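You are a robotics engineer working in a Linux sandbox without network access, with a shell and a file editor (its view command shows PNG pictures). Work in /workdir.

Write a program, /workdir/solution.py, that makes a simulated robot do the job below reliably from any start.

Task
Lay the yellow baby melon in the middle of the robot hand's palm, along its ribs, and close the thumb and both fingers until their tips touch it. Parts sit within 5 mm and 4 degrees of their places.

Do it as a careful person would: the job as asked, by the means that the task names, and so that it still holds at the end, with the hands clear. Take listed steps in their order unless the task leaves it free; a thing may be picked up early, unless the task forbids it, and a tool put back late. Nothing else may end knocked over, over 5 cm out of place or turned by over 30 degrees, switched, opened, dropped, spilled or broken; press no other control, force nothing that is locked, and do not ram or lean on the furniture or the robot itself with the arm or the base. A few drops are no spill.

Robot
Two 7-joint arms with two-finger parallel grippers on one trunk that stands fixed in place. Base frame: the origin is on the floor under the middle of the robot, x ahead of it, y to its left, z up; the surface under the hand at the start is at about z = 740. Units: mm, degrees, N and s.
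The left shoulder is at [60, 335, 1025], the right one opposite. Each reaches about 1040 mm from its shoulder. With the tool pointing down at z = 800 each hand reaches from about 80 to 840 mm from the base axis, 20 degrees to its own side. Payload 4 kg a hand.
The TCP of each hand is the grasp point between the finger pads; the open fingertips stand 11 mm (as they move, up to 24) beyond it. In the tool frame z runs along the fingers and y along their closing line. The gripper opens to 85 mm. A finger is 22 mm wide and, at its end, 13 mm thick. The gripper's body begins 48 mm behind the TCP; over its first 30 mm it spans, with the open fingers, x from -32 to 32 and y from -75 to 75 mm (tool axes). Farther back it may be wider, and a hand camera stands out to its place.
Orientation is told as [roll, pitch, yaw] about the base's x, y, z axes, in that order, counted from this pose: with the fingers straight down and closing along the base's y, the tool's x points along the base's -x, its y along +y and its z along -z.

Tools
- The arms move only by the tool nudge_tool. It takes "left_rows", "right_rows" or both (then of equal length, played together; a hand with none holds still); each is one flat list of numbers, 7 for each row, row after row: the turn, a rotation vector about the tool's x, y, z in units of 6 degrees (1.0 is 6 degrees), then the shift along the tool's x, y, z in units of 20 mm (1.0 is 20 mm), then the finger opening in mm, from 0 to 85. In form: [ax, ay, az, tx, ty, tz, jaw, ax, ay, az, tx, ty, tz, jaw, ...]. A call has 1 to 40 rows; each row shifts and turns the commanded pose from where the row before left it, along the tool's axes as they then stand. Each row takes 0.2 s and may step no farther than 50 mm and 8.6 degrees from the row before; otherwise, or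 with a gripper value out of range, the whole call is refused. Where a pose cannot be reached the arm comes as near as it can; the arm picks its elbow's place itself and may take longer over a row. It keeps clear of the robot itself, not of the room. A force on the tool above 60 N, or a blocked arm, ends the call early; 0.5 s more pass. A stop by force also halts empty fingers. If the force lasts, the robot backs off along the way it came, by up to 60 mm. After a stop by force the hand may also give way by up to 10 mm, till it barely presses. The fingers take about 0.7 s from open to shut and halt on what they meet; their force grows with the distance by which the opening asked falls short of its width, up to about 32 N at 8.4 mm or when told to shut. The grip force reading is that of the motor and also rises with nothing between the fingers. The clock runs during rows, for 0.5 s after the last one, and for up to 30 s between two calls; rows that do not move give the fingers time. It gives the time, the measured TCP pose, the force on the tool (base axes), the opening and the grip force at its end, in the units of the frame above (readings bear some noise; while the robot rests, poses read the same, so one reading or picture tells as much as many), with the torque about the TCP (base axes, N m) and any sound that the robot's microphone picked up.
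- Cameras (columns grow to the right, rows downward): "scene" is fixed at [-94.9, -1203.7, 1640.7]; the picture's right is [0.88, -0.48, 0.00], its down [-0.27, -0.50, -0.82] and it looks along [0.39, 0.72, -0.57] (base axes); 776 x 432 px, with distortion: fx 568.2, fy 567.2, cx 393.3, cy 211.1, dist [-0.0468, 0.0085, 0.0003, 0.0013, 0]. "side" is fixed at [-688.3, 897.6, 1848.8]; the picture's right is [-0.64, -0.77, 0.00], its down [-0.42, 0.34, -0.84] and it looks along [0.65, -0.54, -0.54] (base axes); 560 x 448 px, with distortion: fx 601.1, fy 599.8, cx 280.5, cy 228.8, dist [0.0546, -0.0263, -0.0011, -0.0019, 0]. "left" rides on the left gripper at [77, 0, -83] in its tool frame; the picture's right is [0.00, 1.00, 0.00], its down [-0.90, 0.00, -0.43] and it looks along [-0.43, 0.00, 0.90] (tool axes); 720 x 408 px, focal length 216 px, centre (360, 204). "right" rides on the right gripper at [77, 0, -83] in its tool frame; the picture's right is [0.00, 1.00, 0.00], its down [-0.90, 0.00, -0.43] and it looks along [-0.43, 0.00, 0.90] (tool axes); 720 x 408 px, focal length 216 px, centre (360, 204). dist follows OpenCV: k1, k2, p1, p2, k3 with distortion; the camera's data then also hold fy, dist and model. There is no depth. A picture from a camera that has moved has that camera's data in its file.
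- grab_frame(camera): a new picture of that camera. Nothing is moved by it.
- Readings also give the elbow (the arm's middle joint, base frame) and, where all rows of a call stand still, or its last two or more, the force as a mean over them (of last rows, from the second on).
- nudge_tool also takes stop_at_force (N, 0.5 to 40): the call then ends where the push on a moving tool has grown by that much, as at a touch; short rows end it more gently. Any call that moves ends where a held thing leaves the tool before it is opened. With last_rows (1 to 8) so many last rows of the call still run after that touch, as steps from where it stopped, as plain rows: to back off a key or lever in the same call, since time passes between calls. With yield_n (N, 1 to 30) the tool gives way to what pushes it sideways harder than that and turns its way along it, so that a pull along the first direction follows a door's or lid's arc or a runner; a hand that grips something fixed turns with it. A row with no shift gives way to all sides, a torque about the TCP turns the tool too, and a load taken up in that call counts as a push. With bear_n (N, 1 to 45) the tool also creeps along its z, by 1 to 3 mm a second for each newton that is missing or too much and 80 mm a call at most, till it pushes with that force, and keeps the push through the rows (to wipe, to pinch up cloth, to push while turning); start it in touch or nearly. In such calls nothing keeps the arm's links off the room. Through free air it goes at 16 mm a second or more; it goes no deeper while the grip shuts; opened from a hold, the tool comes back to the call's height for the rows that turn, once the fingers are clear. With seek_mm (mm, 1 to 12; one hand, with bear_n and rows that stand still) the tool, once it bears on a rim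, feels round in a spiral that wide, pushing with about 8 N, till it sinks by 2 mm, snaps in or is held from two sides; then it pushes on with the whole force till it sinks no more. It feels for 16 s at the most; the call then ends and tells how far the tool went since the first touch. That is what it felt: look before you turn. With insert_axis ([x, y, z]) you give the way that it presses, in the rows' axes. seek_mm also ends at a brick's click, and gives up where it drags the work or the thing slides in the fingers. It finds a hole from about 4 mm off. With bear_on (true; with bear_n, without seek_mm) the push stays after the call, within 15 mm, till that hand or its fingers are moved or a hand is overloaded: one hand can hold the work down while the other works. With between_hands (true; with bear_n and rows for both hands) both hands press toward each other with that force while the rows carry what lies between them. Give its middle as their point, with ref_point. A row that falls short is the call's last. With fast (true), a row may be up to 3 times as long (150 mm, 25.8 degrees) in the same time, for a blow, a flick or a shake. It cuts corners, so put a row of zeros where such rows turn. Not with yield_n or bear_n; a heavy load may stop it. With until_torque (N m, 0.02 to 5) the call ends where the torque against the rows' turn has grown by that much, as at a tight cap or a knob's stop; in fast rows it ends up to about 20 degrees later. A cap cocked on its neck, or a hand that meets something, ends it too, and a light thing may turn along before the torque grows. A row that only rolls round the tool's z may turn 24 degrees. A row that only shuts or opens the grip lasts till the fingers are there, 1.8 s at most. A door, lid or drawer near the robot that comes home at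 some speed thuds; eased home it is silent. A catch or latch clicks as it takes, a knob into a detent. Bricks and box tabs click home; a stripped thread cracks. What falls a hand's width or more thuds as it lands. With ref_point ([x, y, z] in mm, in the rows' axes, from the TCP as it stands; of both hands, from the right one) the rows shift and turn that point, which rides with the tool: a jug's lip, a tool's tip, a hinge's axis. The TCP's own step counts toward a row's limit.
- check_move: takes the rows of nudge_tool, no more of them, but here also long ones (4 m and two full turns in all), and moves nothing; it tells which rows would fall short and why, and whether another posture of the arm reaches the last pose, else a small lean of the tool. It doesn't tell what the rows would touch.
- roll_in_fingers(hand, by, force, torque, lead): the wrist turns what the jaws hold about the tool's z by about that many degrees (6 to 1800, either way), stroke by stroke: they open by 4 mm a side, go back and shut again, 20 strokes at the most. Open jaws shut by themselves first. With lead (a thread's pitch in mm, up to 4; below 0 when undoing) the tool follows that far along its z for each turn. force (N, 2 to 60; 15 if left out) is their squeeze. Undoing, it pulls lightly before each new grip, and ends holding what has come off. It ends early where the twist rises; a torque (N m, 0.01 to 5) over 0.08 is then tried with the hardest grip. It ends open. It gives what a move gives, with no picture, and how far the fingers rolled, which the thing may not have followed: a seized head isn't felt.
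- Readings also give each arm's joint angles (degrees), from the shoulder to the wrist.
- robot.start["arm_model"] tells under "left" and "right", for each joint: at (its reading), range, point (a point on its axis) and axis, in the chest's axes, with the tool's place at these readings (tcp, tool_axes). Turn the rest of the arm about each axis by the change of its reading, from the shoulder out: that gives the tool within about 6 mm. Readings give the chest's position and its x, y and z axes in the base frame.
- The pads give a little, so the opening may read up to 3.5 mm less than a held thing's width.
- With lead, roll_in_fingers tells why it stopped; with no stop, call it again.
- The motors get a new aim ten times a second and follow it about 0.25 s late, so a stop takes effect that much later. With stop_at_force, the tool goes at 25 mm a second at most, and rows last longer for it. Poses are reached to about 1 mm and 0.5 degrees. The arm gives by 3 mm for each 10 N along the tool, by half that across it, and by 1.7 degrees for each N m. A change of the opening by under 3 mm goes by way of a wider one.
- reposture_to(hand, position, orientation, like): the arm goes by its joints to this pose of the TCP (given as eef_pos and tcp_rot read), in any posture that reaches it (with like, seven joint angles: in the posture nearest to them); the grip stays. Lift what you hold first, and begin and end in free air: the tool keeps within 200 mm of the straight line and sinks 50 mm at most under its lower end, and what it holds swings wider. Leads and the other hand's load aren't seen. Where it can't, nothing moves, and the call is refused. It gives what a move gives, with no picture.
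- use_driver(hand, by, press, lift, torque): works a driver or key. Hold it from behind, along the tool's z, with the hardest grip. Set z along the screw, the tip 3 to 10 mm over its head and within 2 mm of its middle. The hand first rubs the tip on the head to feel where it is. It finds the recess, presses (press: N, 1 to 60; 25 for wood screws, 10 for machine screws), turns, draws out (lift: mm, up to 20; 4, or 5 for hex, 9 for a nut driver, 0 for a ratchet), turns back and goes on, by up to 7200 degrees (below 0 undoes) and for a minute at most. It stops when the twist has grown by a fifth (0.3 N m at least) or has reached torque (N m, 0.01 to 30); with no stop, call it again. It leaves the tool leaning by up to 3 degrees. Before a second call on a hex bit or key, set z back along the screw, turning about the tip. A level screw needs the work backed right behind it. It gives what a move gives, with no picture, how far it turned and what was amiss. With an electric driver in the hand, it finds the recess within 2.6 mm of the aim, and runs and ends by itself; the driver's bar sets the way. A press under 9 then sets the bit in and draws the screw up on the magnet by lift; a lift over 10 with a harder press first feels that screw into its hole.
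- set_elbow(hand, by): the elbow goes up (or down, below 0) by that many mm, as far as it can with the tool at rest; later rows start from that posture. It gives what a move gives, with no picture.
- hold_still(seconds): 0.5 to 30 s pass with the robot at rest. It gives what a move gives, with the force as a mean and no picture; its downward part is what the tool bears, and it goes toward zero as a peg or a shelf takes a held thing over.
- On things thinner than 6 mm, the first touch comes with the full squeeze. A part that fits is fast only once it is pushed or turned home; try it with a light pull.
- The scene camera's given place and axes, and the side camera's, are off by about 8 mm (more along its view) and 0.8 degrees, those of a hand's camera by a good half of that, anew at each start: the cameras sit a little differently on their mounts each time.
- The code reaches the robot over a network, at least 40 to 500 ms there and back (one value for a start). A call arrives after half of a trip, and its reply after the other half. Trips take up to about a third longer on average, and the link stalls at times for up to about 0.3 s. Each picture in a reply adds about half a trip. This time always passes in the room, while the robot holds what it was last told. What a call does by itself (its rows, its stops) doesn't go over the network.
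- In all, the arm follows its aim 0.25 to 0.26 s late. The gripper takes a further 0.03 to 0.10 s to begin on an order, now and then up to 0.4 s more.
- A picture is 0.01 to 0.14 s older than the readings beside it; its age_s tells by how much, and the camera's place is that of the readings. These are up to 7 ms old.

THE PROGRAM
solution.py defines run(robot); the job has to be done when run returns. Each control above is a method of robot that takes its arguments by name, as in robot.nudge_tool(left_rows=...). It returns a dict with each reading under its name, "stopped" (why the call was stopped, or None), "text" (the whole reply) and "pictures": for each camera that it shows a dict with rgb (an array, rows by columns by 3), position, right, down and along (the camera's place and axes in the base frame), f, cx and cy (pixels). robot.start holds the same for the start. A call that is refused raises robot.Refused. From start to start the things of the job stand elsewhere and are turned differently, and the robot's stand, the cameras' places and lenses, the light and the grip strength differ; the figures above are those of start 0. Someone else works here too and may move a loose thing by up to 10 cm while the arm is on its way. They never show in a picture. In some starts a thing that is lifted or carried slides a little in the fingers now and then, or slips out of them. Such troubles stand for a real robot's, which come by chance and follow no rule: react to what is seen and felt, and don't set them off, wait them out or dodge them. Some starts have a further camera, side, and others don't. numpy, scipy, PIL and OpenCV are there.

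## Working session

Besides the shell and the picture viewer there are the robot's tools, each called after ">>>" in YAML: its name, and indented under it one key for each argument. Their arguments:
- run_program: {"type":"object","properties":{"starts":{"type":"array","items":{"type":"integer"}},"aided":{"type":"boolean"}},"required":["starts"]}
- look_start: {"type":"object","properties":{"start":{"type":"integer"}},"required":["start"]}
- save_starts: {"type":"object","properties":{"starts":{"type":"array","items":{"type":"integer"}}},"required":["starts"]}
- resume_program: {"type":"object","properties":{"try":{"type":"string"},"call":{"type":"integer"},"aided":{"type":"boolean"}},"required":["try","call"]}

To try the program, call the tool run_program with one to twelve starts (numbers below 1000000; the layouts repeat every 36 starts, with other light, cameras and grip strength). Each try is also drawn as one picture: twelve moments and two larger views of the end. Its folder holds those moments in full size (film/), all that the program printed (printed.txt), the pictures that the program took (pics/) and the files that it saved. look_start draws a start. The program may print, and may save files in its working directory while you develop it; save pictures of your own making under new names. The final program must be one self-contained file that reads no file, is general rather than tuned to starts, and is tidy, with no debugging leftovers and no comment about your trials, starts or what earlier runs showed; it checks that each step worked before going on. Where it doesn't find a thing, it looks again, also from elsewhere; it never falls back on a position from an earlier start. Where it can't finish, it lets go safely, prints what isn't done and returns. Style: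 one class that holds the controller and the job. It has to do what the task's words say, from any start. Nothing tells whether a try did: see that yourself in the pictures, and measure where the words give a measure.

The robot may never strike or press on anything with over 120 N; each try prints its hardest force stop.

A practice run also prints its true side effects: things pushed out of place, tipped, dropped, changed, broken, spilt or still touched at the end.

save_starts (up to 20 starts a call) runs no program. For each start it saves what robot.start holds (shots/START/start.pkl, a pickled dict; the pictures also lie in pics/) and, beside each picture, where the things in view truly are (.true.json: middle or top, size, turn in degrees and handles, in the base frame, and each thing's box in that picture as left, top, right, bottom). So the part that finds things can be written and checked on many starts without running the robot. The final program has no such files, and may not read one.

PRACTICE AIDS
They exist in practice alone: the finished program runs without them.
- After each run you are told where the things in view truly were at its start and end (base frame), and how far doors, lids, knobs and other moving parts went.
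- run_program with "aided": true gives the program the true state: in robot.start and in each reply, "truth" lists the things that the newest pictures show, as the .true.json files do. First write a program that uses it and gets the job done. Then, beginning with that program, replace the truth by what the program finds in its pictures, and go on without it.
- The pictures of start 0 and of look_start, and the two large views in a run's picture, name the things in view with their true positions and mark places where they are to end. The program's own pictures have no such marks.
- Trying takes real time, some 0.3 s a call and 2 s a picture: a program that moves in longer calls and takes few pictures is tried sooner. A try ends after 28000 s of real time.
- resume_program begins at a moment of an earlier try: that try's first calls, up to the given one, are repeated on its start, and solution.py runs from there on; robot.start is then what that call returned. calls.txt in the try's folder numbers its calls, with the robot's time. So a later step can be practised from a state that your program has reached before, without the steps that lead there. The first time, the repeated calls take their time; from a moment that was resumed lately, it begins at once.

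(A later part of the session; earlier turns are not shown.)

```bash
cd /workdir; cut -c1-260 runs/011_start49/log.txt | grep -v "check every" | head -90
```

```text
     1 t 6.1 l 3 [372.4, 41.3, 1101.5] [-0.1, 0.0, 0.0] F [0.2, -0.3, -0.6] o 85.5 j [24, 17, -26, 78, 8, 87, 130] e 1426   ([381.0, -76.0, 767.0], -179.0, 1, [-0.0, -0.0, -0.0])
     2 t 13.4 l 0 [339.7, 475.1, 1100.0] [0.1, 0.0, -153.2] F [0.2, -1.2, 0.2] o 85.5 j [-21, 0, 7, 96, 0, 83, 1] e 1445   ([381.0, -76.0, 767.0], -179.0, 1, [-0.0, -0.0, -0.0])
     3 t 14.7 r 3 [419.9, -481.2, 1099.1] [0.0, -0.2, 0.0] F [0.3, -0.5, -0.7] o 85.2 j [20, 14, 56, 86, -11, 86, -144] e 1432   ([381.0, -76.0, 767.0], -179.0, 1, [-0.0, -0.0, -0.0])
     4 t 22.7 r 0 [339.7, -475.6, 1100.5] [0.0, -0.1, 153.1] F [-0.2, 0.5, -0.2] o 85.2 j [-9, 0, 18, 97, 0, 84, 1] e 1445   ([381.0, -76.0, 767.0], -179.0, 1, [-0.0, -0.0, -0.0])
survey
     6 t 28.8 r 10 [356.3, -257.3, 968.2] [-11.4, -11.2, 116.8] F [0.2, 0.4, -0.5] o 85.2 j [3, 1, 5, 124, -20, 52, -51] e 1445   ([381.0, -76.0, 767.0], -179.0, 1, [-0.0, -0.0, -0.0])
     pic 1 ([381.0, -76.0, 767.0], -179.0, 1, [-0.0, -0.0, -0.0])
     9 t 32.5 r 14 [312.1, -243.1, 958.3] [0.0, 24.4, -159.3] F [0.0, -0.2, -0.1] o 85.2 j [15, -15, -1, 143, -4, 28, 8] e 1432   ([381.0, -76.0, 767.0], -179.0, 1, [-0.0, -0.0, -0.0])
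     pic 2 ([381.0, -76.0, 767.0], -179.0, 1, [-0.0, -0.0, -0.0])
     12 t 36.1 r 14 [335.1, -199.1, 967.0] [10.8, -11.2, -75.8] F [-0.9, -0.5, 0.3] o 85.2 j [28, 2, -13, 123, 20, 52, 53] e 1444   ([381.0, -76.0, 767.0], -179.0, 1, [-0.0, -0.0, -0.0])
     pic 3 ([381.0, -76.0, 767.0], -179.0, 1, [-0.0, -0.0, -0.0])
fit_rig -> (array([ 369.3, -220.3,  740.5,    0.5]), array([-0.2, -0.2, -0. , -4.5, -1.3,  5.6]), np.float64(1.0))
survey
     15 t 39.3 r 7 [343.2, -70.5, 910.7] [11.2, -11.6, -57.6] F [-0.3, 0.3, -0.6] o 85.2 j [39, 18, -19, 118, 30, 44, 45] e 1427   ([381.0, -76.0, 767.0], -179.0, 1, [-0.0, -0.0, -0.0])
     pic 4 ([381.0, -76.0, 767.0], -179.0, 1, [-0.0, -0.0, -0.0])
     18 t 43.0 r 14 [334.8, -118.0, 902.3] [0.0, 24.6, -141.3] F [-1.1, 0.4, 0.2] o 85.2 j [28, 6, -9, 140, 2, 10, 0] e 1442   ([381.0, -76.0, 767.0], -179.0, 1, [-0.0, -0.0, -0.0])
     pic 5 ([381.0, -76.0, 767.0], -179.0, 1, [-0.0, -0.0, -0.0])
     21 t 46.7 r 14 [382.1, -120.0, 911.1] [-11.3, -11.4, 134.7] F [0.0, 0.5, 0.4] o 85.2 j [24, 16, 3, 118, -24, 42, -50] e 1429   ([381.0, -76.0, 767.0], -179.0, 1, [-0.0, -0.0, -0.0])
     pic 6 ([381.0, -76.0, 767.0], -179.0, 1, [-0.0, -0.0, -0.0])
fit_melon -> (array([380.3, -76.4, 765.9]), 0.7, -0.8)
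measure_melon -> (True, (array([380.3, -76.4, 765.9]), 0.7, -0.8), array([ 12.1, 143.9,  25.4]), [0.0, 0.0, 0.0])
pick
     23 t 50.0 r 4 [382.0, -119.9, 911.1] [-11.4, -11.4, 134.8] F [0.5, 0.1, 0.2] o 72.2 j [24, 16, 3, 118, -24, 42, -50] e 1427   ([381.0, -76.0, 767.0], -179.0, 1, [-0.0, -0.0, -0.0])
     25 t 53.1 r 12 [445.1, -75.8, 848.1] [0.4, -46.2, -179.7] F [0.3, 0.4, 0.4] o 72.2 j [21, 65, -4, 52, -14, 106, -23] e 1204   ([381.0, -76.0, 767.0], -179.0, 1, [-0.0, -0.0, -0.0])
     26 t 54.5 r 3 [444.9, -75.6, 834.1] [-0.1, -45.7, -179.5] F [0.2, 0.0, -1.5] o 72.2 j [21, 66, -4, 53, -14, 104, -22] e 1199   ([381.0, -76.0, 767.0], -179.0, 1, [-0.0, -0.0, -0.0])
     pic 7 ([381.0, -76.0, 767.0], -179.0, 1, [-0.0, -0.0, -0.0])
fit_melon -> (array([376.3, -76.3, 765.1]), -179.3, -1.8)
still_there -> True
     28 t 59.6 r 20 [380.3, -75.6, 770.0] [-0.1, -45.8, -178.9] F [-0.6, -0.1, -0.2] o 72.2 j [23, 64, -5, 71, -14, 87, -20] e 1206   ([381.0, -76.0, 767.0], -179.0, 1, [-0.0, -0.0, -0.0])
     pic 8 ([381.0, -76.0, 767.0], -179.0, 1, [-0.0, -0.0, -0.0])
fit_melon -> (array([370.6, -73.1, 765.4]), -16.1, -0.8)
still_there -> False
     30 t 62.9 r 11 [444.8, -76.4, 847.5] [-0.1, -45.7, -179.0] F [-0.3, -0.1, 0.3] o 72.2 j [21, 64, -4, 53, -13, 105, -22] e 1205   ([381.0, -76.0, 767.0], -179.0, 1, [-0.0, -0.0, -0.0])
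pick -> False
     31 t 64.5 r 4 [445.0, -76.9, 847.4] [0.0, -45.7, -179.3] F [-0.2, 0.1, 0.1] o 85.2 j [21, 64, -4, 53, -13, 105, -22] e 1205   ([381.0, -76.0, 767.0], -179.0, 1, [-0.0, -0.0, -0.0])
     33 t 67.6 r 12 [379.0, -118.2, 909.7] [-11.0, -11.6, 135.1] F [0.4, 0.6, 0.0] o 85.2 j [25, 17, 4, 118, -24, 43, -49] e 1430   ([381.0, -76.0, 767.0], -179.0, 1, [-0.0, -0.0, -0.0])
     pic 9 ([381.0, -76.0, 767.0], -179.0, 1, [-0.0, -0.0, -0.0])
     36 t 71.3 r 14 [333.5, -114.7, 903.8] [0.0, 24.3, -140.8] F [-0.3, 0.0, -0.9] o 85.2 j [29, 6, -9, 139, 2, 11, 0] e 1440   ([381.0, -76.0, 767.0], -179.0, 1, [-0.0, -0.0, -0.0])
     pic 10 ([381.0, -76.0, 767.0], -179.0, 1, [-0.0, -0.0, -0.0])
     39 t 75.0 r 14 [340.7, -66.9, 909.3] [11.4, -11.4, -57.1] F [0.4, 0.1, -0.5] o 85.2 j [39, 18, -20, 118, 31, 44, 44] e 1425   ([381.0, -76.0, 767.0], -179.0, 1, [-0.0, -0.0, -0.0])
     pic 11 ([381.0, -76.0, 767.0], -179.0, 1, [-0.0, -0.0, -0.0])
fit_melon -> (array([380.4, -76.3, 765.8]), 0.7, -0.3)
measure_melon -> (True, (array([380.4, -76.3, 765.8]), 0.7, -0.3), array([ 12.2, 144. ,  25.3]), [0.0, 0.0, 0.0])
pick
     41 t 78.2 r 4 [340.7, -67.0, 909.4] [11.5, -11.4, -57.2] F [0.4, -0.3, -0.4] o 72.8 j [39, 18, -20, 118, 31, 44, 44] e 1427   ([381.0, -76.0, 767.0], -179.0, 1, [-0.0, -0.0, -0.0])
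     43 t 82.9 r 20 [444.8, -76.2, 848.2] [0.4, -45.5, -179.5] F [0.5, -0.3, 1.0] o 72.8 j [24, 64, 3, 53, -18, 106, -19] e 1211   ([381.0, -76.0, 767.0], -179.0, 1, [-0.0, -0.0, -0.0])
     44 t 84.3 r 3 [443.3, -75.6, 833.9] [0.3, -45.5, -179.4] F [-0.2, 0.1, -0.1] o 72.8 j [24, 65, 2, 54, -18, 104, -19] e 1199   ([381.0, -76.0, 767.0], -179.0, 1, [-0.0, -0.0, -0.0])
     pic 12 ([381.0, -76.0, 767.0], -179.0, 1, [-0.0, -0.0, -0.0])
fit_melon -> (array([375.8, -76.5, 764.9]), -179.3, -1.4)
still_there -> True
     46 t 89.4 r 20 [381.0, -75.9, 771.6] [-0.7, -45.2, -179.1] F [0.4, 0.3, 0.1] o 72.8 j [26, 63, 1, 72, -18, 88, -16] e 1214   ([381.0, -76.0, 767.0], -179.0, 1, [-0.0, -0.0, -0.0])
     pic 13 ([381.0, -76.0, 767.0], -179.0, 1, [-0.0, -0.0, -0.0])
fit_melon -> (array([370.1, -72.6, 765.2]), -17.7, -0.3)
still_there -> False
     48 t 92.6 r 10 [446.4, -74.0, 849.2] [0.2, -45.1, -179.3] F [0.4, 0.0, -0.4] o 72.8 j [24, 64, 2, 53, -17, 106, -20] e 1210   ([381.0, -76.0, 767.0], -179.0, 1, [-0.0, -0.0, -0.0])
pick -> False
     49 t 94.2 r 4 [446.4, -74.0, 849.2] [0.2, -45.1, -179.3] F [0.4, -0.4, 0.0] o 85.1 j [24, 64, 2, 53, -17, 106, -20] e 1210   ([381.0, -76.0, 767.0], -179.0, 1, [-0.0, -0.0, -0.0])
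     51 t 96.9 r 10 [378.6, -118.9, 909.7] [-11.1, -11.5, 135.0] F [-0.2, 0.0, -0.8] o 85.1 j [33, 16, 14, 118, -28, 44, -45] e 1426   ([381.0, -76.0, 767.0], -179.0, 1, [-0.0, -0.0, -0.0])
     pic 14 ([381.0, -76.0, 767.0], -179.0, 1, [-0.0, -0.0, -0.0])
     54 t 100.6 r 14 [331.8, -113.9, 902.1] [0.3, 24.2, -140.9] F [-0.4, -0.4, -0.5] o 85.1 j [39, 6, 1, 140, -2, 10, 2] e 1444   ([381.0, -76.0, 767.0], -179.0, 1, [-0.0, -0.0, -0.0])
     pic 15 ([381.0, -76.0, 767.0], -179.0, 1, [-0.0, -0.0, -0.0])
     57 t 104.3 r 14 [340.5, -67.8, 910.0] [11.2, -11.2, -56.9] F [0.1, 0.5, 1.1] o 85.1 j [48, 17, -8, 118, 26, 42, 50] e 1429   ([381.0, -76.0, 767.0], -179.0, 1, [-0.0, -0.0, -0.0])
     pic 16 ([381.0, -76.0, 767.0], -179.0, 1, [-0.0, -0.0, -0.0])
fit_melon -> (array([380.3, -76.2, 766. ]), 0.7, -0.2)
measure_melon -> (True, (array([380.3, -76.2, 766. ]), 0.7, -0.2), array([ 12.1, 144.1,  25.5]), [0.0, 0.0, 0.0])
pick
     59 t 107.9 r 4 [340.5, -67.6, 910.2] [11.3, -11.2, -57.0] F [-0.2, 0.3, -0.1] o 72.2 j [48, 17, -8, 118, 26, 42, 50] e 1429   ([381.0, -76.0, 767.0], -179.0, 1, [-0.0, -0.0, -0.0])
     61 t 112.7 r 20 [444.4, -75.4, 849.3] [0.1, -45.3, -179.0] F [-0.3, -0.1, -0.1] o 72.2 j [27, 64, 11, 54, -23, 107, -15] e 1204   ([381.0, -76.0, 767.0], -179.0, 1, [-0.0, -0.0, -0.0])
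     62 t 114.1 r 3 [444.0, -76.4, 833.3] [0.0, -45.4, -179.5] F [-0.3, -0.5, 0.5] o 72.2 j [27, 65, 11, 54, -23, 105, -15] e 1202   ([381.0, -76.0, 767.0], -179.0, 1, [-0.0, -0.0, -0.0])
     pic 17 ([381.0, -76.0, 767.0], -179.0, 1, [-0.0, -0.0, -0.0])
fit_melon -> (array([376.3, -76.3, 764.9]), -179.7, -1.2)
still_there -> True
     64 t 119.1 r 20 [380.6, -75.7, 770.2] [-0.3, -44.9, -179.2] F [0.2, 0.4, 0.3] o 72.2 j [30, 64, 9, 72, -24, 89, -12] e 1213   ([381.0, -76.0, 767.0], -179.0, 1, [-0.0, -0.0, -0.0])
     pic 18 ([381.0, -76.0, 767.0], -179.0, 1, [-0.0, -0.0, -0.0])
fit_melon -> (array([370.6, -72.9, 764.7]), -16.7, -0.4)
still_there -> False
     66 t 122.5 r 11 [445.6, -75.2, 849.6] [0.0, -45.3, -179.4] F [0.5, 0.4, 0.1] o 72.2 j [27, 64, 11, 54, -23, 107, -16] e 1209   ([381.0, -76.0, 767.0], -179.0, 1, [-0.0, -0.0, -0.0])
pick -> False
     67 t 124.1 r 4 [445.6, -75.2, 849.8] [0.0, -45.3, -179.4] F [0.1, 0.7, 0.4] o 85.5 j [27, 64, 11, 54, -23, 107, -16] e 1209   ([381.0, -76.0, 767.0], -179.0, 1, [-0.0, -0.0, -0.0])
     69 t 127.3 r 12 [379.9, -117.8, 910.5] [-11.4, -11.2, 135.4] F [0.7, 0.1, 0.1] o 85.5 j [40, 17, 23, 119, -31, 45, -42] e 1428   ([381.0, -76.0, 767.0], -179.0, 1, [-0.0, -0.0, -0.0])
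     pic 19 ([381.0, -76.0, 767.0], -179.0, 1, [-0.0, -0.0, -0.0])
     72 t 131.0 r 14 [331.6, -114.5, 903.4] [0.2, 24.2, -140.8] F [0.1, -0.9, -0.4] o 85.5 j [45, 5, 8, 140, -7, 11, 9] e 1447   ([381.0, -76.0, 767.0], -179.0, 1, [-0.0, -0.0, -0.0])
     pic 20 ([381.0, -76.0, 767.0], -179.0, 1, [-0.0, -0.0, -0.0])
     75 t 134.7 r 14 [340.3, -67.3, 909.7] [11.0, -11.4, -57.1] F [-0.7, 0.7, -0.5] o 85.5 j [54, 16, 0, 118, 22, 41, 53] e 1430   ([381.0, -76.0, 767.0], -179.0, 1, [-0.0, -0.0, -0.0])
     pic 21 ([381.0, -76.0, 767.0], -179.0, 1, [-0.0, -0.0, -0.0])
fit_melon -> (array([380.4, -76.3, 766. ]), -179.3, 0.2)
measure_melon -> (True, (array([380.4, -76.3, 766. ]), -179.3, 0.2), array([ 12.3, 143.9,  25.4]), [0.0, 0.0, 0.0])
pick
     77 t 138.4 r 4 [340.4, -67.5, 909.6] [11.1, -11.3, -57.2] F [-0.4, -0.7, 0.1] o 72.8 j [54, 16, 0, 118, 22, 41, 53] e 1430   ([381.0, -76.0, 767.0], -179.0, 1, [-0.0, -0.0, -0.0])
     79 t 143.1 r 20 [444.8, -76.0, 848.6] [-0.2, -45.4, -179.0] F [0.9, -0.5, 1.3] o 72.8 j [29, 64, 17, 54, -27, 108, -13] e 1206   ([381.0, -76.0, 767.0], -179.0, 1, [-0.0, -0.0, -0.0])
```

```bash
cd /workdir; cut -c1-260 runs/011_start66/log.txt | grep -v "check every" | head -90
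```

```text
     1 t 5.8 l 2 [419.0, 305.8, 1099.1] [0.0, -0.1, 0.0] F [0.3, 0.3, -0.4] o 85.1 j [-20, 8, -28, 89, 4, 84, 172] e 1440   ([356.0, 114.0, 767.0], -110.0, 1, [-0.0, -0.0, -0.0])
     2 t 15.4 l 0 [340.0, 474.6, 1099.4] [-0.1, 0.0, -153.5] F [-1.0, -0.6, -0.2] o 85.1 j [-29, 0, -1, 96, 0, 83, 1] e 1446   ([356.0, 114.0, 767.0], -110.0, 1, [-0.0, -0.0, -0.0])
     3 t 16.6 r 2 [419.2, -124.0, 1099.7] [0.1, -0.1, -0.1] F [-0.3, -0.1, -0.5] o 85.3 j [2, 18, -39, 80, 11, 86, 140] e 1426   ([356.0, 114.0, 767.0], -110.0, 1, [-0.0, -0.0, -0.0])
     4 t 24.5 r 0 [340.2, -475.9, 1100.1] [-0.1, -0.1, 153.6] F [-0.8, -0.2, 0.1] o 85.3 j [-27, 0, 1, 96, 0, 84, 1] e 1444   ([356.0, 114.0, 767.0], -110.0, 1, [-0.0, -0.0, -0.0])
survey
     6 t 32.5 l 16 [423.3, 22.0, 968.2] [11.3, -11.4, -140.6] F [-0.1, 0.7, 0.8] o 85.1 j [15, 24, -22, 96, -6, 54, -72] e 1410   ([356.0, 114.0, 767.0], -110.0, 1, [-0.0, -0.0, -0.0])
     pic 1 ([356.0, 114.0, 767.0], -110.0, 1, [-0.0, -0.0, -0.0])
     9 t 36.9 l 14 [376.1, 21.9, 961.1] [-0.2, 24.2, 135.6] F [0.2, -0.1, -0.4] o 85.1 j [14, 12, -36, 118, 18, 28, -17] e 1434   ([356.0, 114.0, 767.0], -110.0, 1, [-0.0, -0.0, -0.0])
     pic 2 ([356.0, 114.0, 767.0], -110.0, 1, [-0.0, -0.0, -0.0])
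     12 t 41.3 l 14 [379.2, -24.3, 966.5] [-11.4, -11.2, 51.5] F [-0.4, -0.4, -0.6] o 85.1 j [25, 30, -49, 96, 42, 65, 42] e 1393   ([356.0, 114.0, 767.0], -110.0, 1, [-0.0, -0.0, -0.0])
     pic 3 ([356.0, 114.0, 767.0], -110.0, 1, [-0.0, -0.0, -0.0])
fit_rig -> (array([420.8, -21.1, 740.8,   0.2]), array([0.2, 0.3, 0. , 5.5, 2.8, 3.1]), np.float64(1.0))
survey
     15 t 45.0 l 7 [315.8, 103.3, 910.8] [-11.5, -11.2, 59.7] F [-0.2, 0.1, 0.2] o 85.1 j [16, 18, -48, 124, 40, 47, 31] e 1430   ([356.0, 114.0, 767.0], -110.0, 1, [-0.0, -0.0, -0.0])
     pic 4 ([356.0, 114.0, 767.0], -110.0, 1, [-0.0, -0.0, -0.0])
     18 t 49.4 l 14 [309.3, 150.0, 903.3] [-0.2, 24.0, 143.2] F [0.0, 0.0, 0.5] o 85.1 j [-1, 2, -37, 144, 4, 10, -3] e 1444   ([356.0, 114.0, 767.0], -110.0, 1, [-0.0, -0.0, -0.0])
     pic 5 ([356.0, 114.0, 767.0], -110.0, 1, [-0.0, -0.0, -0.0])
     21 t 53.8 l 14 [355.7, 153.8, 910.5] [11.2, -11.5, -132.5] F [0.1, -0.1, -0.1] o 85.1 j [-3, 14, -24, 124, -15, 38, -57] e 1434   ([356.0, 114.0, 767.0], -110.0, 1, [-0.0, -0.0, -0.0])
     pic 6 ([356.0, 114.0, 767.0], -110.0, 1, [-0.0, -0.0, -0.0])
fit_melon -> (array([357.3, 113.4, 765.9]), 70.8, -0.1)
measure_melon -> (True, (array([357.3, 113.4, 765.9]), 70.8, -0.1), array([-63.1, 134.6,  25.1]), [0.0, 0.0, 0.0])
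pick
     23 t 57.2 l 4 [355.6, 153.8, 910.6] [11.2, -11.5, -132.6] F [0.4, 0.5, 0.1] o 72.5 j [-3, 14, -24, 124, -15, 38, -57] e 1434   ([356.0, 114.0, 767.0], -110.0, 1, [-0.0, -0.0, -0.0])
     25 t 59.5 l 6 [368.8, 148.8, 854.4] [0.1, -25.0, -109.3] F [-0.3, 0.1, -0.2] o 72.5 j [-6, 29, -21, 121, -25, 38, -63] e 1396   ([356.0, 114.0, 767.0], -110.0, 1, [-0.0, -0.0, -0.0])
     26 t 60.7 l 2 [369.5, 150.0, 852.7] [0.1, -25.0, -109.4] F [0.0, -0.6, -0.3] o 72.5 j [-7, 29, -21, 121, -25, 38, -62] e 1394   ([356.0, 114.0, 767.0], -110.0, 1, [-0.0, -0.0, -0.0])
     pic 7 ([356.0, 114.0, 767.0], -110.0, 1, [-0.0, -0.0, -0.0])
fit_melon -> (array([357.2, 113. , 765.2]), -109.8, -0.5)
still_there -> True
     28 t 66.2 l 20 [358.1, 112.9, 772.8] [0.0, -25.5, -108.9] F [0.5, 0.6, -0.4] o 72.5 j [-2, 42, -24, 124, -30, 21, -59] e 1338   ([356.0, 114.0, 767.0], -110.0, 1, [-0.0, -0.0, -0.0])
     pic 8 ([356.0, 114.0, 767.0], -110.0, 1, [-0.0, -0.0, -0.0])
fit_melon -> (array([356.1, 112.1, 763.5]), -109.6, -0.5)
still_there -> True
     30 t 68.8 l 4 [358.3, 113.2, 773.2] [0.0, -25.5, -108.8] F [0.1, -0.9, -0.7] o 53.4 j [-2, 42, -24, 124, -30, 21, -59] e 1341   ([358.0, 114.0, 767.0], -108.0, 2, [-0.0, -0.0, -0.0])
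     31 t 71.6 l 10 [370.6, 149.2, 854.5] [-0.3, -24.8, -109.1] F [-0.1, 0.4, -1.7] o 53.4 j [-5, 29, -19, 120, -25, 39, -62] e 1395   ([371.0, 150.0, 848.0], -109.0, 2, [-0.0, -0.0, -0.0])
pick -> True
lay
     33 t 80.8 l 40 [418.0, -16.0, 940.8] [-3.8, -24.2, 8.1] F [0.3, -0.7, -1.3] o 53.4 j [21, 32, -52, 103, 58, 59, 73] e 1383   ([417.0, -16.0, 934.0], 7.0, 5, [-0.0, -0.0, -0.0])
     34 t 82.3 l 3 [419.0, -20.1, 903.5] [-0.4, -25.3, 0.2] F [-0.8, 0.0, -0.3] o 53.4 j [24, 36, -49, 106, 64, 57, 73] e 1368   ([418.0, -20.0, 897.0], 0.0, 2, [-0.0, -0.0, -0.0])
     35 t 84.2 l 5 [421.2, -22.5, 883.4] [0.0, -25.5, 0.1] F [0.3, -0.3, -2.0] o 53.4 j [26, 38, -47, 106, 67, 56, 70] e 1359   ([421.0, -23.0, 877.0], 1.0, 2, [-0.0, -0.0, -0.0])
     36 t 85.4 l 2 [420.5, -20.4, 880.5] [0.0, -25.6, 0.1] F [-0.7, -0.4, -1.2] o 53.4 j [26, 38, -47, 107, 68, 55, 70] e 1357   ([420.0, -20.0, 874.0], 1.0, 2, [-0.0, -0.0, -0.0])
     37 t 91.7 l 32 [422.3, -20.6, 857.2] [0.3, -25.1, 0.0] F [-0.2, 0.2, 0.6] o 53.4 j [27, 41, -45, 108, 70, 54, 67] e 1346 stopped in row 27 (left hand): the force on the tool changed  ([422.0, -21.0, 851.0], 1.0, 1, [-0.0, -0.0, -0.0])
     38 t 93.5 l 4 [422.3, -20.7, 857.2] [0.3, -25.1, 0.0] F [1.0, -0.5, 0.4] o 72.5 j [27, 41, -45, 108, 70, 54, 67] e 1346   ([422.0, -21.0, 851.0], 1.0, 1, [-0.0, -0.0, -0.0])
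     39 t 96.1 l 9 [421.2, -19.6, 947.1] [-0.5, -25.3, 0.3] F [-0.3, 0.8, 0.3] o 72.5 j [22, 32, -52, 102, 58, 60, 80] e 1386   ([422.0, -21.0, 851.0], 1.0, 1, [-0.0, -0.0, -0.0])
lay -> True
     40 t 97.9 l 4 [421.3, -19.7, 946.8] [-0.5, -25.3, 0.3] F [0.4, -0.3, 0.4] o 85.0 j [22, 32, -51, 102, 58, 60, 80] e 1384   ([422.0, -21.0, 851.0], 1.0, 1, [-0.0, -0.0, -0.0])
     42 t 101.0 l 10 [380.6, -26.8, 997.0] [-11.1, -11.5, 51.8] F [-0.8, -0.1, -0.2] o 85.0 j [26, 28, -46, 92, 38, 69, 47] e 1397   ([422.0, -21.0, 851.0], 1.0, 1, [-0.0, -0.0, -0.0])
     pic 9 ([422.0, -21.0, 851.0], 1.0, 1, [-0.0, -0.0, -0.0])
     45 t 105.4 l 14 [377.8, 23.4, 988.4] [0.1, 24.2, 135.8] F [-0.1, -0.2, -0.8] o 85.0 j [11, 10, -37, 115, 12, 33, -11] e 1441   ([422.0, -21.0, 851.0], 1.0, 1, [-0.0, -0.0, -0.0])
     pic 10 ([422.0, -21.0, 851.0], 1.0, 1, [-0.0, -0.0, -0.0])
     48 t 109.9 l 14 [424.0, 18.7, 996.0] [11.4, -11.2, -140.8] F [-0.3, -0.3, 0.8] o 85.0 j [17, 22, -20, 93, -8, 59, -72] e 1417   ([422.0, -21.0, 851.0], 1.0, 1, [-0.0, -0.0, -0.0])
     pic 11 ([422.0, -21.0, 851.0], 1.0, 1, [-0.0, -0.0, -0.0])
fit_melon -> (array([423.2, -21.7, 850.5]), 0.5, -3.3)
measure_melon -> (True, (array([423.2, -21.7, 850.5]), 0.5, -3.3), array([  2.4,  -0.6, 109.7]), [0.0, 0.0, 0.0])
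pick
     50 t 113.9 l 4 [423.8, 18.7, 995.9] [11.4, -11.2, -140.9] F [-0.2, 0.1, 0.5] o 72.5 j [17, 22, -20, 93, -8, 59, -72] e 1417   ([422.0, -21.0, 851.0], 1.0, 1, [-0.0, -0.0, -0.0])
     52 t 116.7 l 8 [427.7, -22.1, 941.7] [-0.4, -3.4, -179.3] F [-0.3, -0.5, -0.9] o 72.5 j [29, 36, -23, 79, 12, 70, -54] e 1364   ([422.0, -21.0, 851.0], 1.0, 1, [-0.0, -0.0, -0.0])
     53 t 117.9 l 2 [429.0, -21.6, 944.2] [0.4, -3.2, -179.3] F [0.2, 0.4, -0.7] o 72.5 j [28, 36, -24, 79, 12, 70, -53] e 1367   ([422.0, -21.0, 851.0], 1.0, 1, [-0.0, -0.0, -0.0])
     pic 12 ([422.0, -21.0, 851.0], 1.0, 1, [-0.0, -0.0, -0.0])
fit_melon -> (array([423.1, -21.6, 850. ]), -179.6, -3.1)
still_there -> True
     55 t 123.3 l 19 [422.7, -19.4, 854.0] [-0.4, -3.4, -179.6] F [0.3, -0.1, -0.1] o 72.5 j [30, 41, -21, 87, 14, 57, -55] e 1341   ([422.0, -21.0, 851.0], 1.0, 1, [-0.0, -0.0, -0.0])
     pic 13 ([422.0, -21.0, 851.0], 1.0, 1, [-0.0, -0.0, -0.0])
fit_melon -> (array([424.2, -21.1, 849.3]), -179.5, -2.9)
still_there -> True
     57 t 126.0 l 4 [423.0, -19.7, 854.0] [-0.3, -3.4, -179.6] F [0.8, 0.7, -0.8] o 53.3 j [30, 41, -21, 87, 14, 57, -55] e 1341   ([421.0, -20.0, 851.0], 0.0, 1, [-0.0, -0.0, -0.0])
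     58 t 129.6 l 10 [429.0, -23.3, 943.7] [-0.1, -3.2, -179.7] F [0.0, -0.5, -0.4] o 0.0 j [29, 36, -24, 78, 12, 71, -53] e 1365 stopped in row 10 (left hand): the held thing left the tool;  ([388.0, -21.0, 852.0], -27.0, 18, [-0.0, -0.0, -0.0])
pick -> False
     59 t 132.2 l 9 [429.0, -23.3, 943.6] [-0.1, -3.2, -179.7] F [-0.5, -0.8, 0.2] o 0.0 j [29, 36, -24, 78, 12, 71, -53] e 1365   ([386.0, -21.0, 851.0], -26.0, 16, [-0.0, -0.0, -0.0])
     60 t 134.7 l 4 [429.0, -23.3, 943.6] [-0.1, -3.2, -179.7] F [-0.7, 0.1, 0.1] o 85.0 j [29, 36, -24, 78, 12, 71, -53] e 1365   ([386.0, -21.0, 851.0], -26.0, 16, [-0.0, -0.0, -0.0])
     62 t 137.4 l 8 [432.7, 18.4, 911.1] [11.2, -11.2, -139.8] F [0.2, 0.9, 0.3] o 85.0 j [17, 29, -20, 100, -6, 45, -72] e 1396   ([386.0, -21.0, 851.0], -26.0, 16, [-0.0, -0.0, -0.0])
     pic 14 ([386.0, -21.0, 851.0], -26.0, 16, [-0.0, -0.0, -0.0])
     65 t 141.8 l 14 [384.2, 18.3, 903.1] [0.1, 24.4, 135.7] F [-0.2, 0.6, -0.5] o 85.0 j [23, 19, -26, 123, 30, 17, -28] e 1425   ([386.0, -21.0, 851.0], -26.0, 16, [-0.0, -0.0, -0.0])
     pic 15 ([386.0, -21.0, 851.0], -26.0, 16, [-0.0, -0.0, -0.0])
     68 t 146.2 l 14 [387.6, -27.6, 912.0] [-11.0, -11.4, 52.1] F [-0.4, -0.5, -0.4] o 85.0 j [27, 35, -45, 99, 47, 60, 37] e 1372   ([386.0, -21.0, 851.0], -26.0, 16, [-0.0, -0.0, -0.0])
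     pic 16 ([386.0, -21.0, 851.0], -26.0, 16, [-0.0, -0.0, -0.0])
fit_melon -> (array([388.2, -22. , 849.9]), 154.3, -4.0)
     71 t 149.2 l 5 [348.1, -23.3, 993.7] [-11.5, -11.1, 49.0] F [0.0, -0.4, 0.0] o 85.0 j [25, 26, -51, 97, 38, 67, 44] e 1408   ([386.0, -21.0, 851.0], -26.0, 16, [-0.0, -0.0, -0.0])
     pic 17 ([386.0, -21.0, 851.0], -26.0, 16, [-0.0, -0.0, -0.0])
     74 t 153.7 l 14 [346.7, 23.5, 985.5] [0.0, 24.2, 132.6] F [0.2, 0.6, 0.8] o 85.0 j [10, 7, -40, 119, 10, 32, -8] e 1443   ([386.0, -21.0, 851.0], -26.0, 16, [-0.0, -0.0, -0.0])
     pic 18 ([386.0, -21.0, 851.0], -26.0, 16, [-0.0, -0.0, -0.0])
     77 t 158.1 l 14 [393.0, 17.5, 994.8] [11.0, -11.2, -143.4] F [-0.2, 0.3, 0.1] o 85.0 j [15, 20, -25, 96, -6, 58, -73] e 1420   ([386.0, -21.0, 851.0], -26.0, 16, [-0.0, -0.0, -0.0])
     pic 19 ([386.0, -21.0, 851.0], -26.0, 16, [-0.0, -0.0, -0.0])
fit_melon -> (array([387.6, -22.1, 850.7]), -25.9, 1.6)
measure_melon -> (True, (array([387.6, -22.1, 850.7]), -25.9, 1.6), array([-33.3,  -0.9, 109.9]), [0.0, 0.0, 0.0])
pick
     79 t 162.2 l 4 [393.0, 17.6, 994.9] [11.1, -11.2, -143.5] F [-1.1, 0.0, 0.4] o 72.0 j [15, 20, -25, 96, -6, 58, -73] e 1420   ([386.0, -21.0, 851.0], -26.0, 16, [-0.0, -0.0, -0.0])
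     81 t 165.7 l 12 [385.7, -21.3, 943.4] [0.1, 1.5, 154.3] F [-0.3, -0.2, 0.8] o 72.0 j [27, 31, -32, 90, 18, 63, -37] e 1385   ([386.0, -21.0, 851.0], -26.0, 16, [-0.0, -0.0, -0.0])
     82 t 166.9 l 2 [385.8, -20.9, 943.5] [0.1, 1.5, 153.9] F [1.1, 0.2, -0.1] o 72.0 j [27, 31, -32, 90, 18, 63, -37] e 1386   ([386.0, -21.0, 851.0], -26.0, 16, [-0.0, -0.0, -0.0])
     pic 20 ([386.0, -21.0, 851.0], -26.0, 16, [-0.0, -0.0, -0.0])
fit_melon -> (array([387.5, -21.9, 849.1]), -25.7, 2.1)
```

View /workdir/runs/011_start66/film.png

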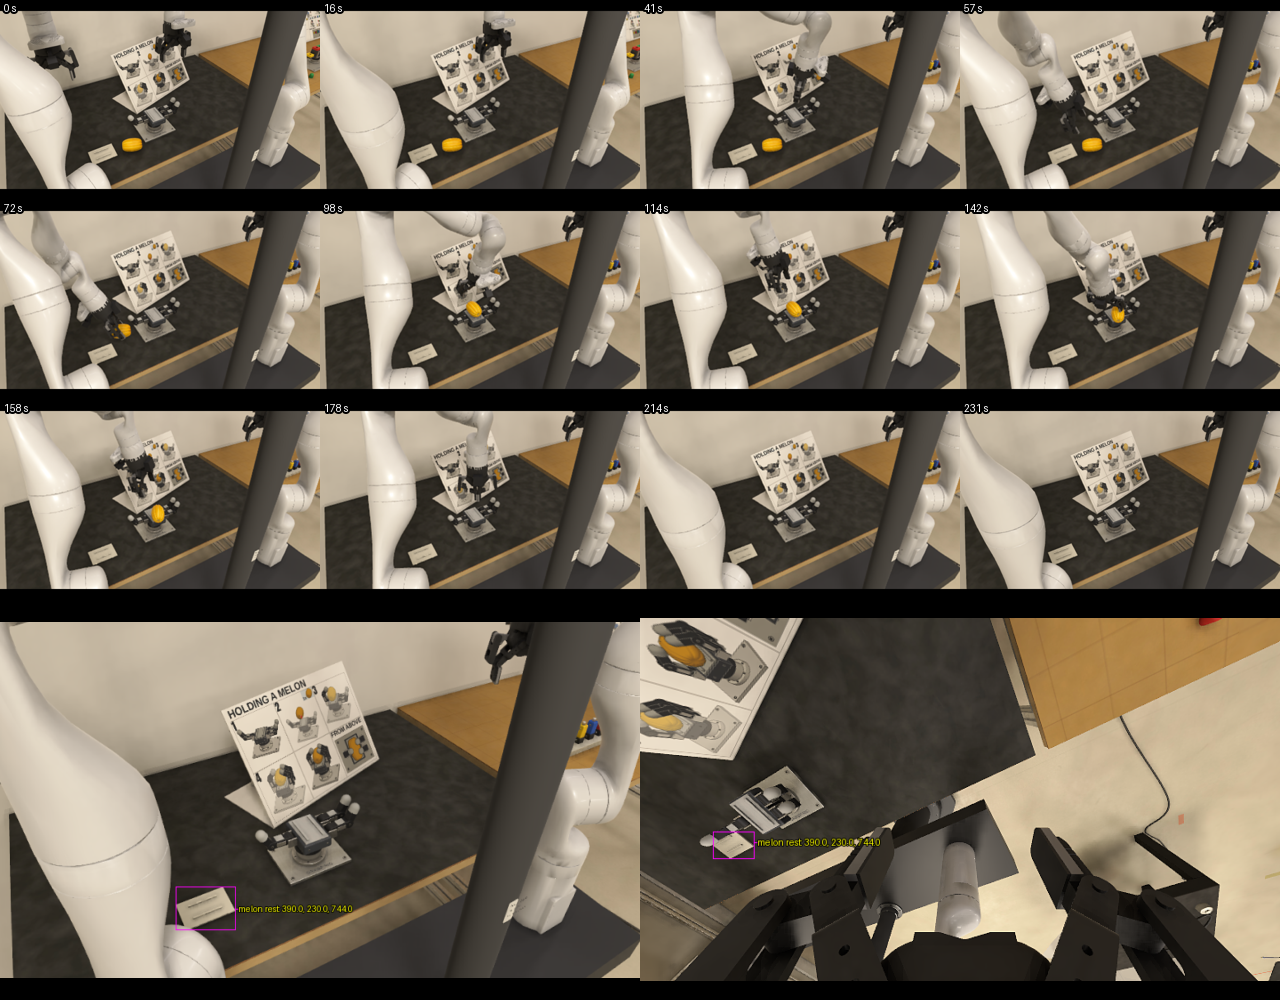

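```bash
cd /workdir; cut -c1-300 runs/011_start66/log.txt | grep -v "check every" | sed -n 90,125p; cat runs/011_start66/calls.txt | sed -n 55,62p | cut -c1-400
```

```text
fit_melon -> (array([387.5, -21.9, 849.1]), -25.7, 2.1)
still_there -> True
     84 t 172.4 l 20 [387.8, -22.0, 855.4] [0.1, 1.5, 153.9] F [0.6, -0.6, 0.1] o 72.0 j [29, 38, -29, 96, 23, 50, -41] e 1358   ([386.0, -21.0, 851.0], -26.0, 16, [-0.0, -0.0, -0.0])
     pic 21 ([386.0, -21.0, 851.0], -26.0, 16, [-0.0, -0.0, -0.0])
fit_melon -> (array([388. , -21.6, 847.9]), -25.1, 2.5)
still_there -> True
     86 t 175.2 l 4 [387.7, -22.0, 855.7] [0.1, 1.5, 154.1] F [0.1, -0.6, 0.7] o 53.0 j [29, 38, -29, 96, 23, 50, -41] e 1358   ([386.0, -21.0, 851.0], -26.0, 17, [-0.0, -0.0, -0.0])
     87 t 178.2 l 10 [384.8, -20.7, 943.7] [-0.1, 1.9, 154.2] F [0.4, 1.3, 0.2] o 0.1 j [27, 31, -32, 90, 19, 63, -38] e 1388 stopped in row 10 (left hand): the held thing left the tool;  ([449.0, 230.0, 40.0], 44.0, 56, [-0.0, -0.0, -0.0])
pick -> False
     88 t 180.8 l 9 [384.8, -20.7, 943.5] [-0.1, 1.9, 154.2] F [-0.8, -0.2, 1.0] o 0.1 j [27, 31, -32, 90, 19, 63, -38] e 1388   ([605.0, 449.0, 28.0], 7.0, 34, [-0.0, -0.0, -0.0])
     89 t 183.2 l 4 [384.8, -20.7, 943.5] [-0.1, 1.9, 154.2] F [-0.5, -0.3, -0.2] o 85.4 j [27, 31, -32, 90, 19, 63, -38] e 1388   ([601.0, 449.0, 27.0], 5.0, 34, [-0.0, -0.0, -0.0])
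     91 t 186.8 l 12 [391.8, 20.4, 910.8] [11.2, -11.3, -143.6] F [-0.1, -0.1, 0.2] o 85.4 j [16, 26, -23, 105, -6, 43, -70] e 1402   ([601.0, 449.0, 27.0], 5.0, 34, [-0.0, -0.0, -0.0])
     pic 22 ([601.0, 449.0, 27.0], 5.0, 34, [-0.0, -0.0, -0.0])
     94 t 191.2 l 14 [341.0, 24.1, 903.4] [-0.2, 24.3, 132.5] F [0.4, 0.4, -0.5] o 85.4 j [24, 16, -28, 128, 32, 16, -32] e 1432   ([601.0, 449.0, 27.0], 5.0, 34, [-0.0, -0.0, -0.0])
     pic 23 ([601.0, 449.0, 27.0], 5.0, 34, [-0.0, -0.0, -0.0])
     97 t 195.6 l 14 [344.6, -23.1, 910.5] [-11.3, -11.2, 48.7] F [0.3, -0.7, -0.7] o 85.4 j [28, 32, -47, 105, 47, 57, 34] e 1384   ([601.0, 449.0, 27.0], 5.0, 34, [-0.0, -0.0, -0.0])
     pic 24 ([601.0, 449.0, 27.0], 5.0, 34, [-0.0, -0.0, -0.0])
measure_melon -> (False, None, None, [0.0, 0.0, 0.0])
survey
     100 t 198.8 l 8 [399.5, 101.4, 1070.3] [0.0, 0.1, 90.2] F [0.9, -0.3, 0.0] o 85.4 j [-1, 20, -50, 85, 15, 82, 41] e 1419   ([601.0, 449.0, 27.0], 5.0, 34, [-0.0, -0.0, -0.0])
     pic 25 ([601.0, 449.0, 27.0], 5.0, 34, [-0.0, -0.0, -0.0])
     103 t 201.8 l 7 [552.1, 97.9, 1068.1] [0.1, 0.0, 90.1] F [-0.5, 0.1, -0.2] o 85.4 j [7, 39, -43, 56, 25, 94, 49] e 1356   ([601.0, 449.0, 27.0], 5.0, 34, [-0.0, -0.0, -0.0])
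     pic 26 ([601.0, 449.0, 27.0], 5.0, 34, [-0.0, -0.0, -0.0])
     106 t 205.6 l 11 [399.9, 350.7, 1072.2] [0.0, 0.0, 89.7] F [0.2, 0.0, -0.1] o 85.4 j [-45, 8, -47, 96, 6, 79, 88] e 1442   ([601.0, 449.0, 27.0], 5.0, 34, [-0.0, -0.0, -0.0])
     pic 27 ([601.0, 449.0, 27.0], 5.0, 34, [-0.0, -0.0, -0.0])
     109 t 208.7 l 7 [549.1, 350.4, 1070.0] [0.1, -0.3, 90.1] F [0.6, 0.0, 0.1] o 85.4 j [-26, 31, -44, 69, 21, 88, 76] e 1390   ([601.0, 449.0, 27.0], 5.0, 34, [-0.0, -0.0, -0.0])
     pic 28 ([601.0, 449.0, 27.0], 5.0, 34, [-0.0, -0.0, -0.0])
     112 t 213.7 l 17 [341.3, 475.2, 1098.0] [0.3, 0.2, -153.5] F [-0.4, -0.5, 0.2] o 85.4 j [-46, 1, -18, 96, 0, 83, 1] e 1446   ([601.0, 449.0, 27.0], 5.0, 34, [-0.0, -0.0, -0.0])
     114 t 217.4 r 12 [398.7, -147.2, 1072.7] [0.2, 0.1, 89.9] F [0.3, 0.6, 0.9] o 85.3 j [21, 11, -9, 90, 2, 80, -120] e 1440   ([601.0, 449.0, 27.0], 5.0, 34, [-0.0, -0.0, -0.0])
     pic 29 ([601.0, 449.0, 27.0], 5.0, 34, [-0.0, -0.0, -0.0])
     117 t 220.4 r 7 [550.7, -153.6, 1068.6] [0.0, -0.1, 90.0] F [-0.1, 0.7, 0.1] o 85.3 j [17, 30, -5, 63, 2, 88, -111] e 1390   ([601.0, 449.0, 27.0], 5.0, 34, [-0.0, -0.0, -0.0])
     pic 30 ([601.0, 449.0, 27.0], 5.0, 34, [-0.0, -0.0, -0.0])
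     120 t 224.2 r 11 [401.4, -400.1, 1069.5] [-0.1, -0.1, 90.0] F [0.2, 0.1, 0.0] o 85.3 j [-8, 5, 4, 96, -1, 78, -78] e 1440   ([601.0, 449.0, 27.0], 5.0, 34, [-0.0, -0.0, -0.0])
     pic 31 ([601.0, 449.0, 27.0], 5.0, 34, [-0.0, -0.0, -0.0])
     123 t 227.2 r 7 [550.6, -397.7, 1069.6] [0.0, -0.1, 90.1] F [0.3, 0.7, -0.2] o 85.3 j [-6, 26, 4, 69, -2, 86, -80] e 1405   ([601.0, 449.0, 27.0], 5.0, 34, [-0.0, -0.0, -0.0])
     pic 32 ([601.0, 449.0, 27.0], 5.0, 34, [-0.0, -0.0, -0.0])
55 123.3 s nudge_tool
56 123.6 s grab_frame
57 126.0 s nudge_tool
58 129.6 s nudge_tool
59 132.2 s nudge_tool
60 134.7 s nudge_tool
61 135.0 s check_move
62 137.4 s nudge_tool
```

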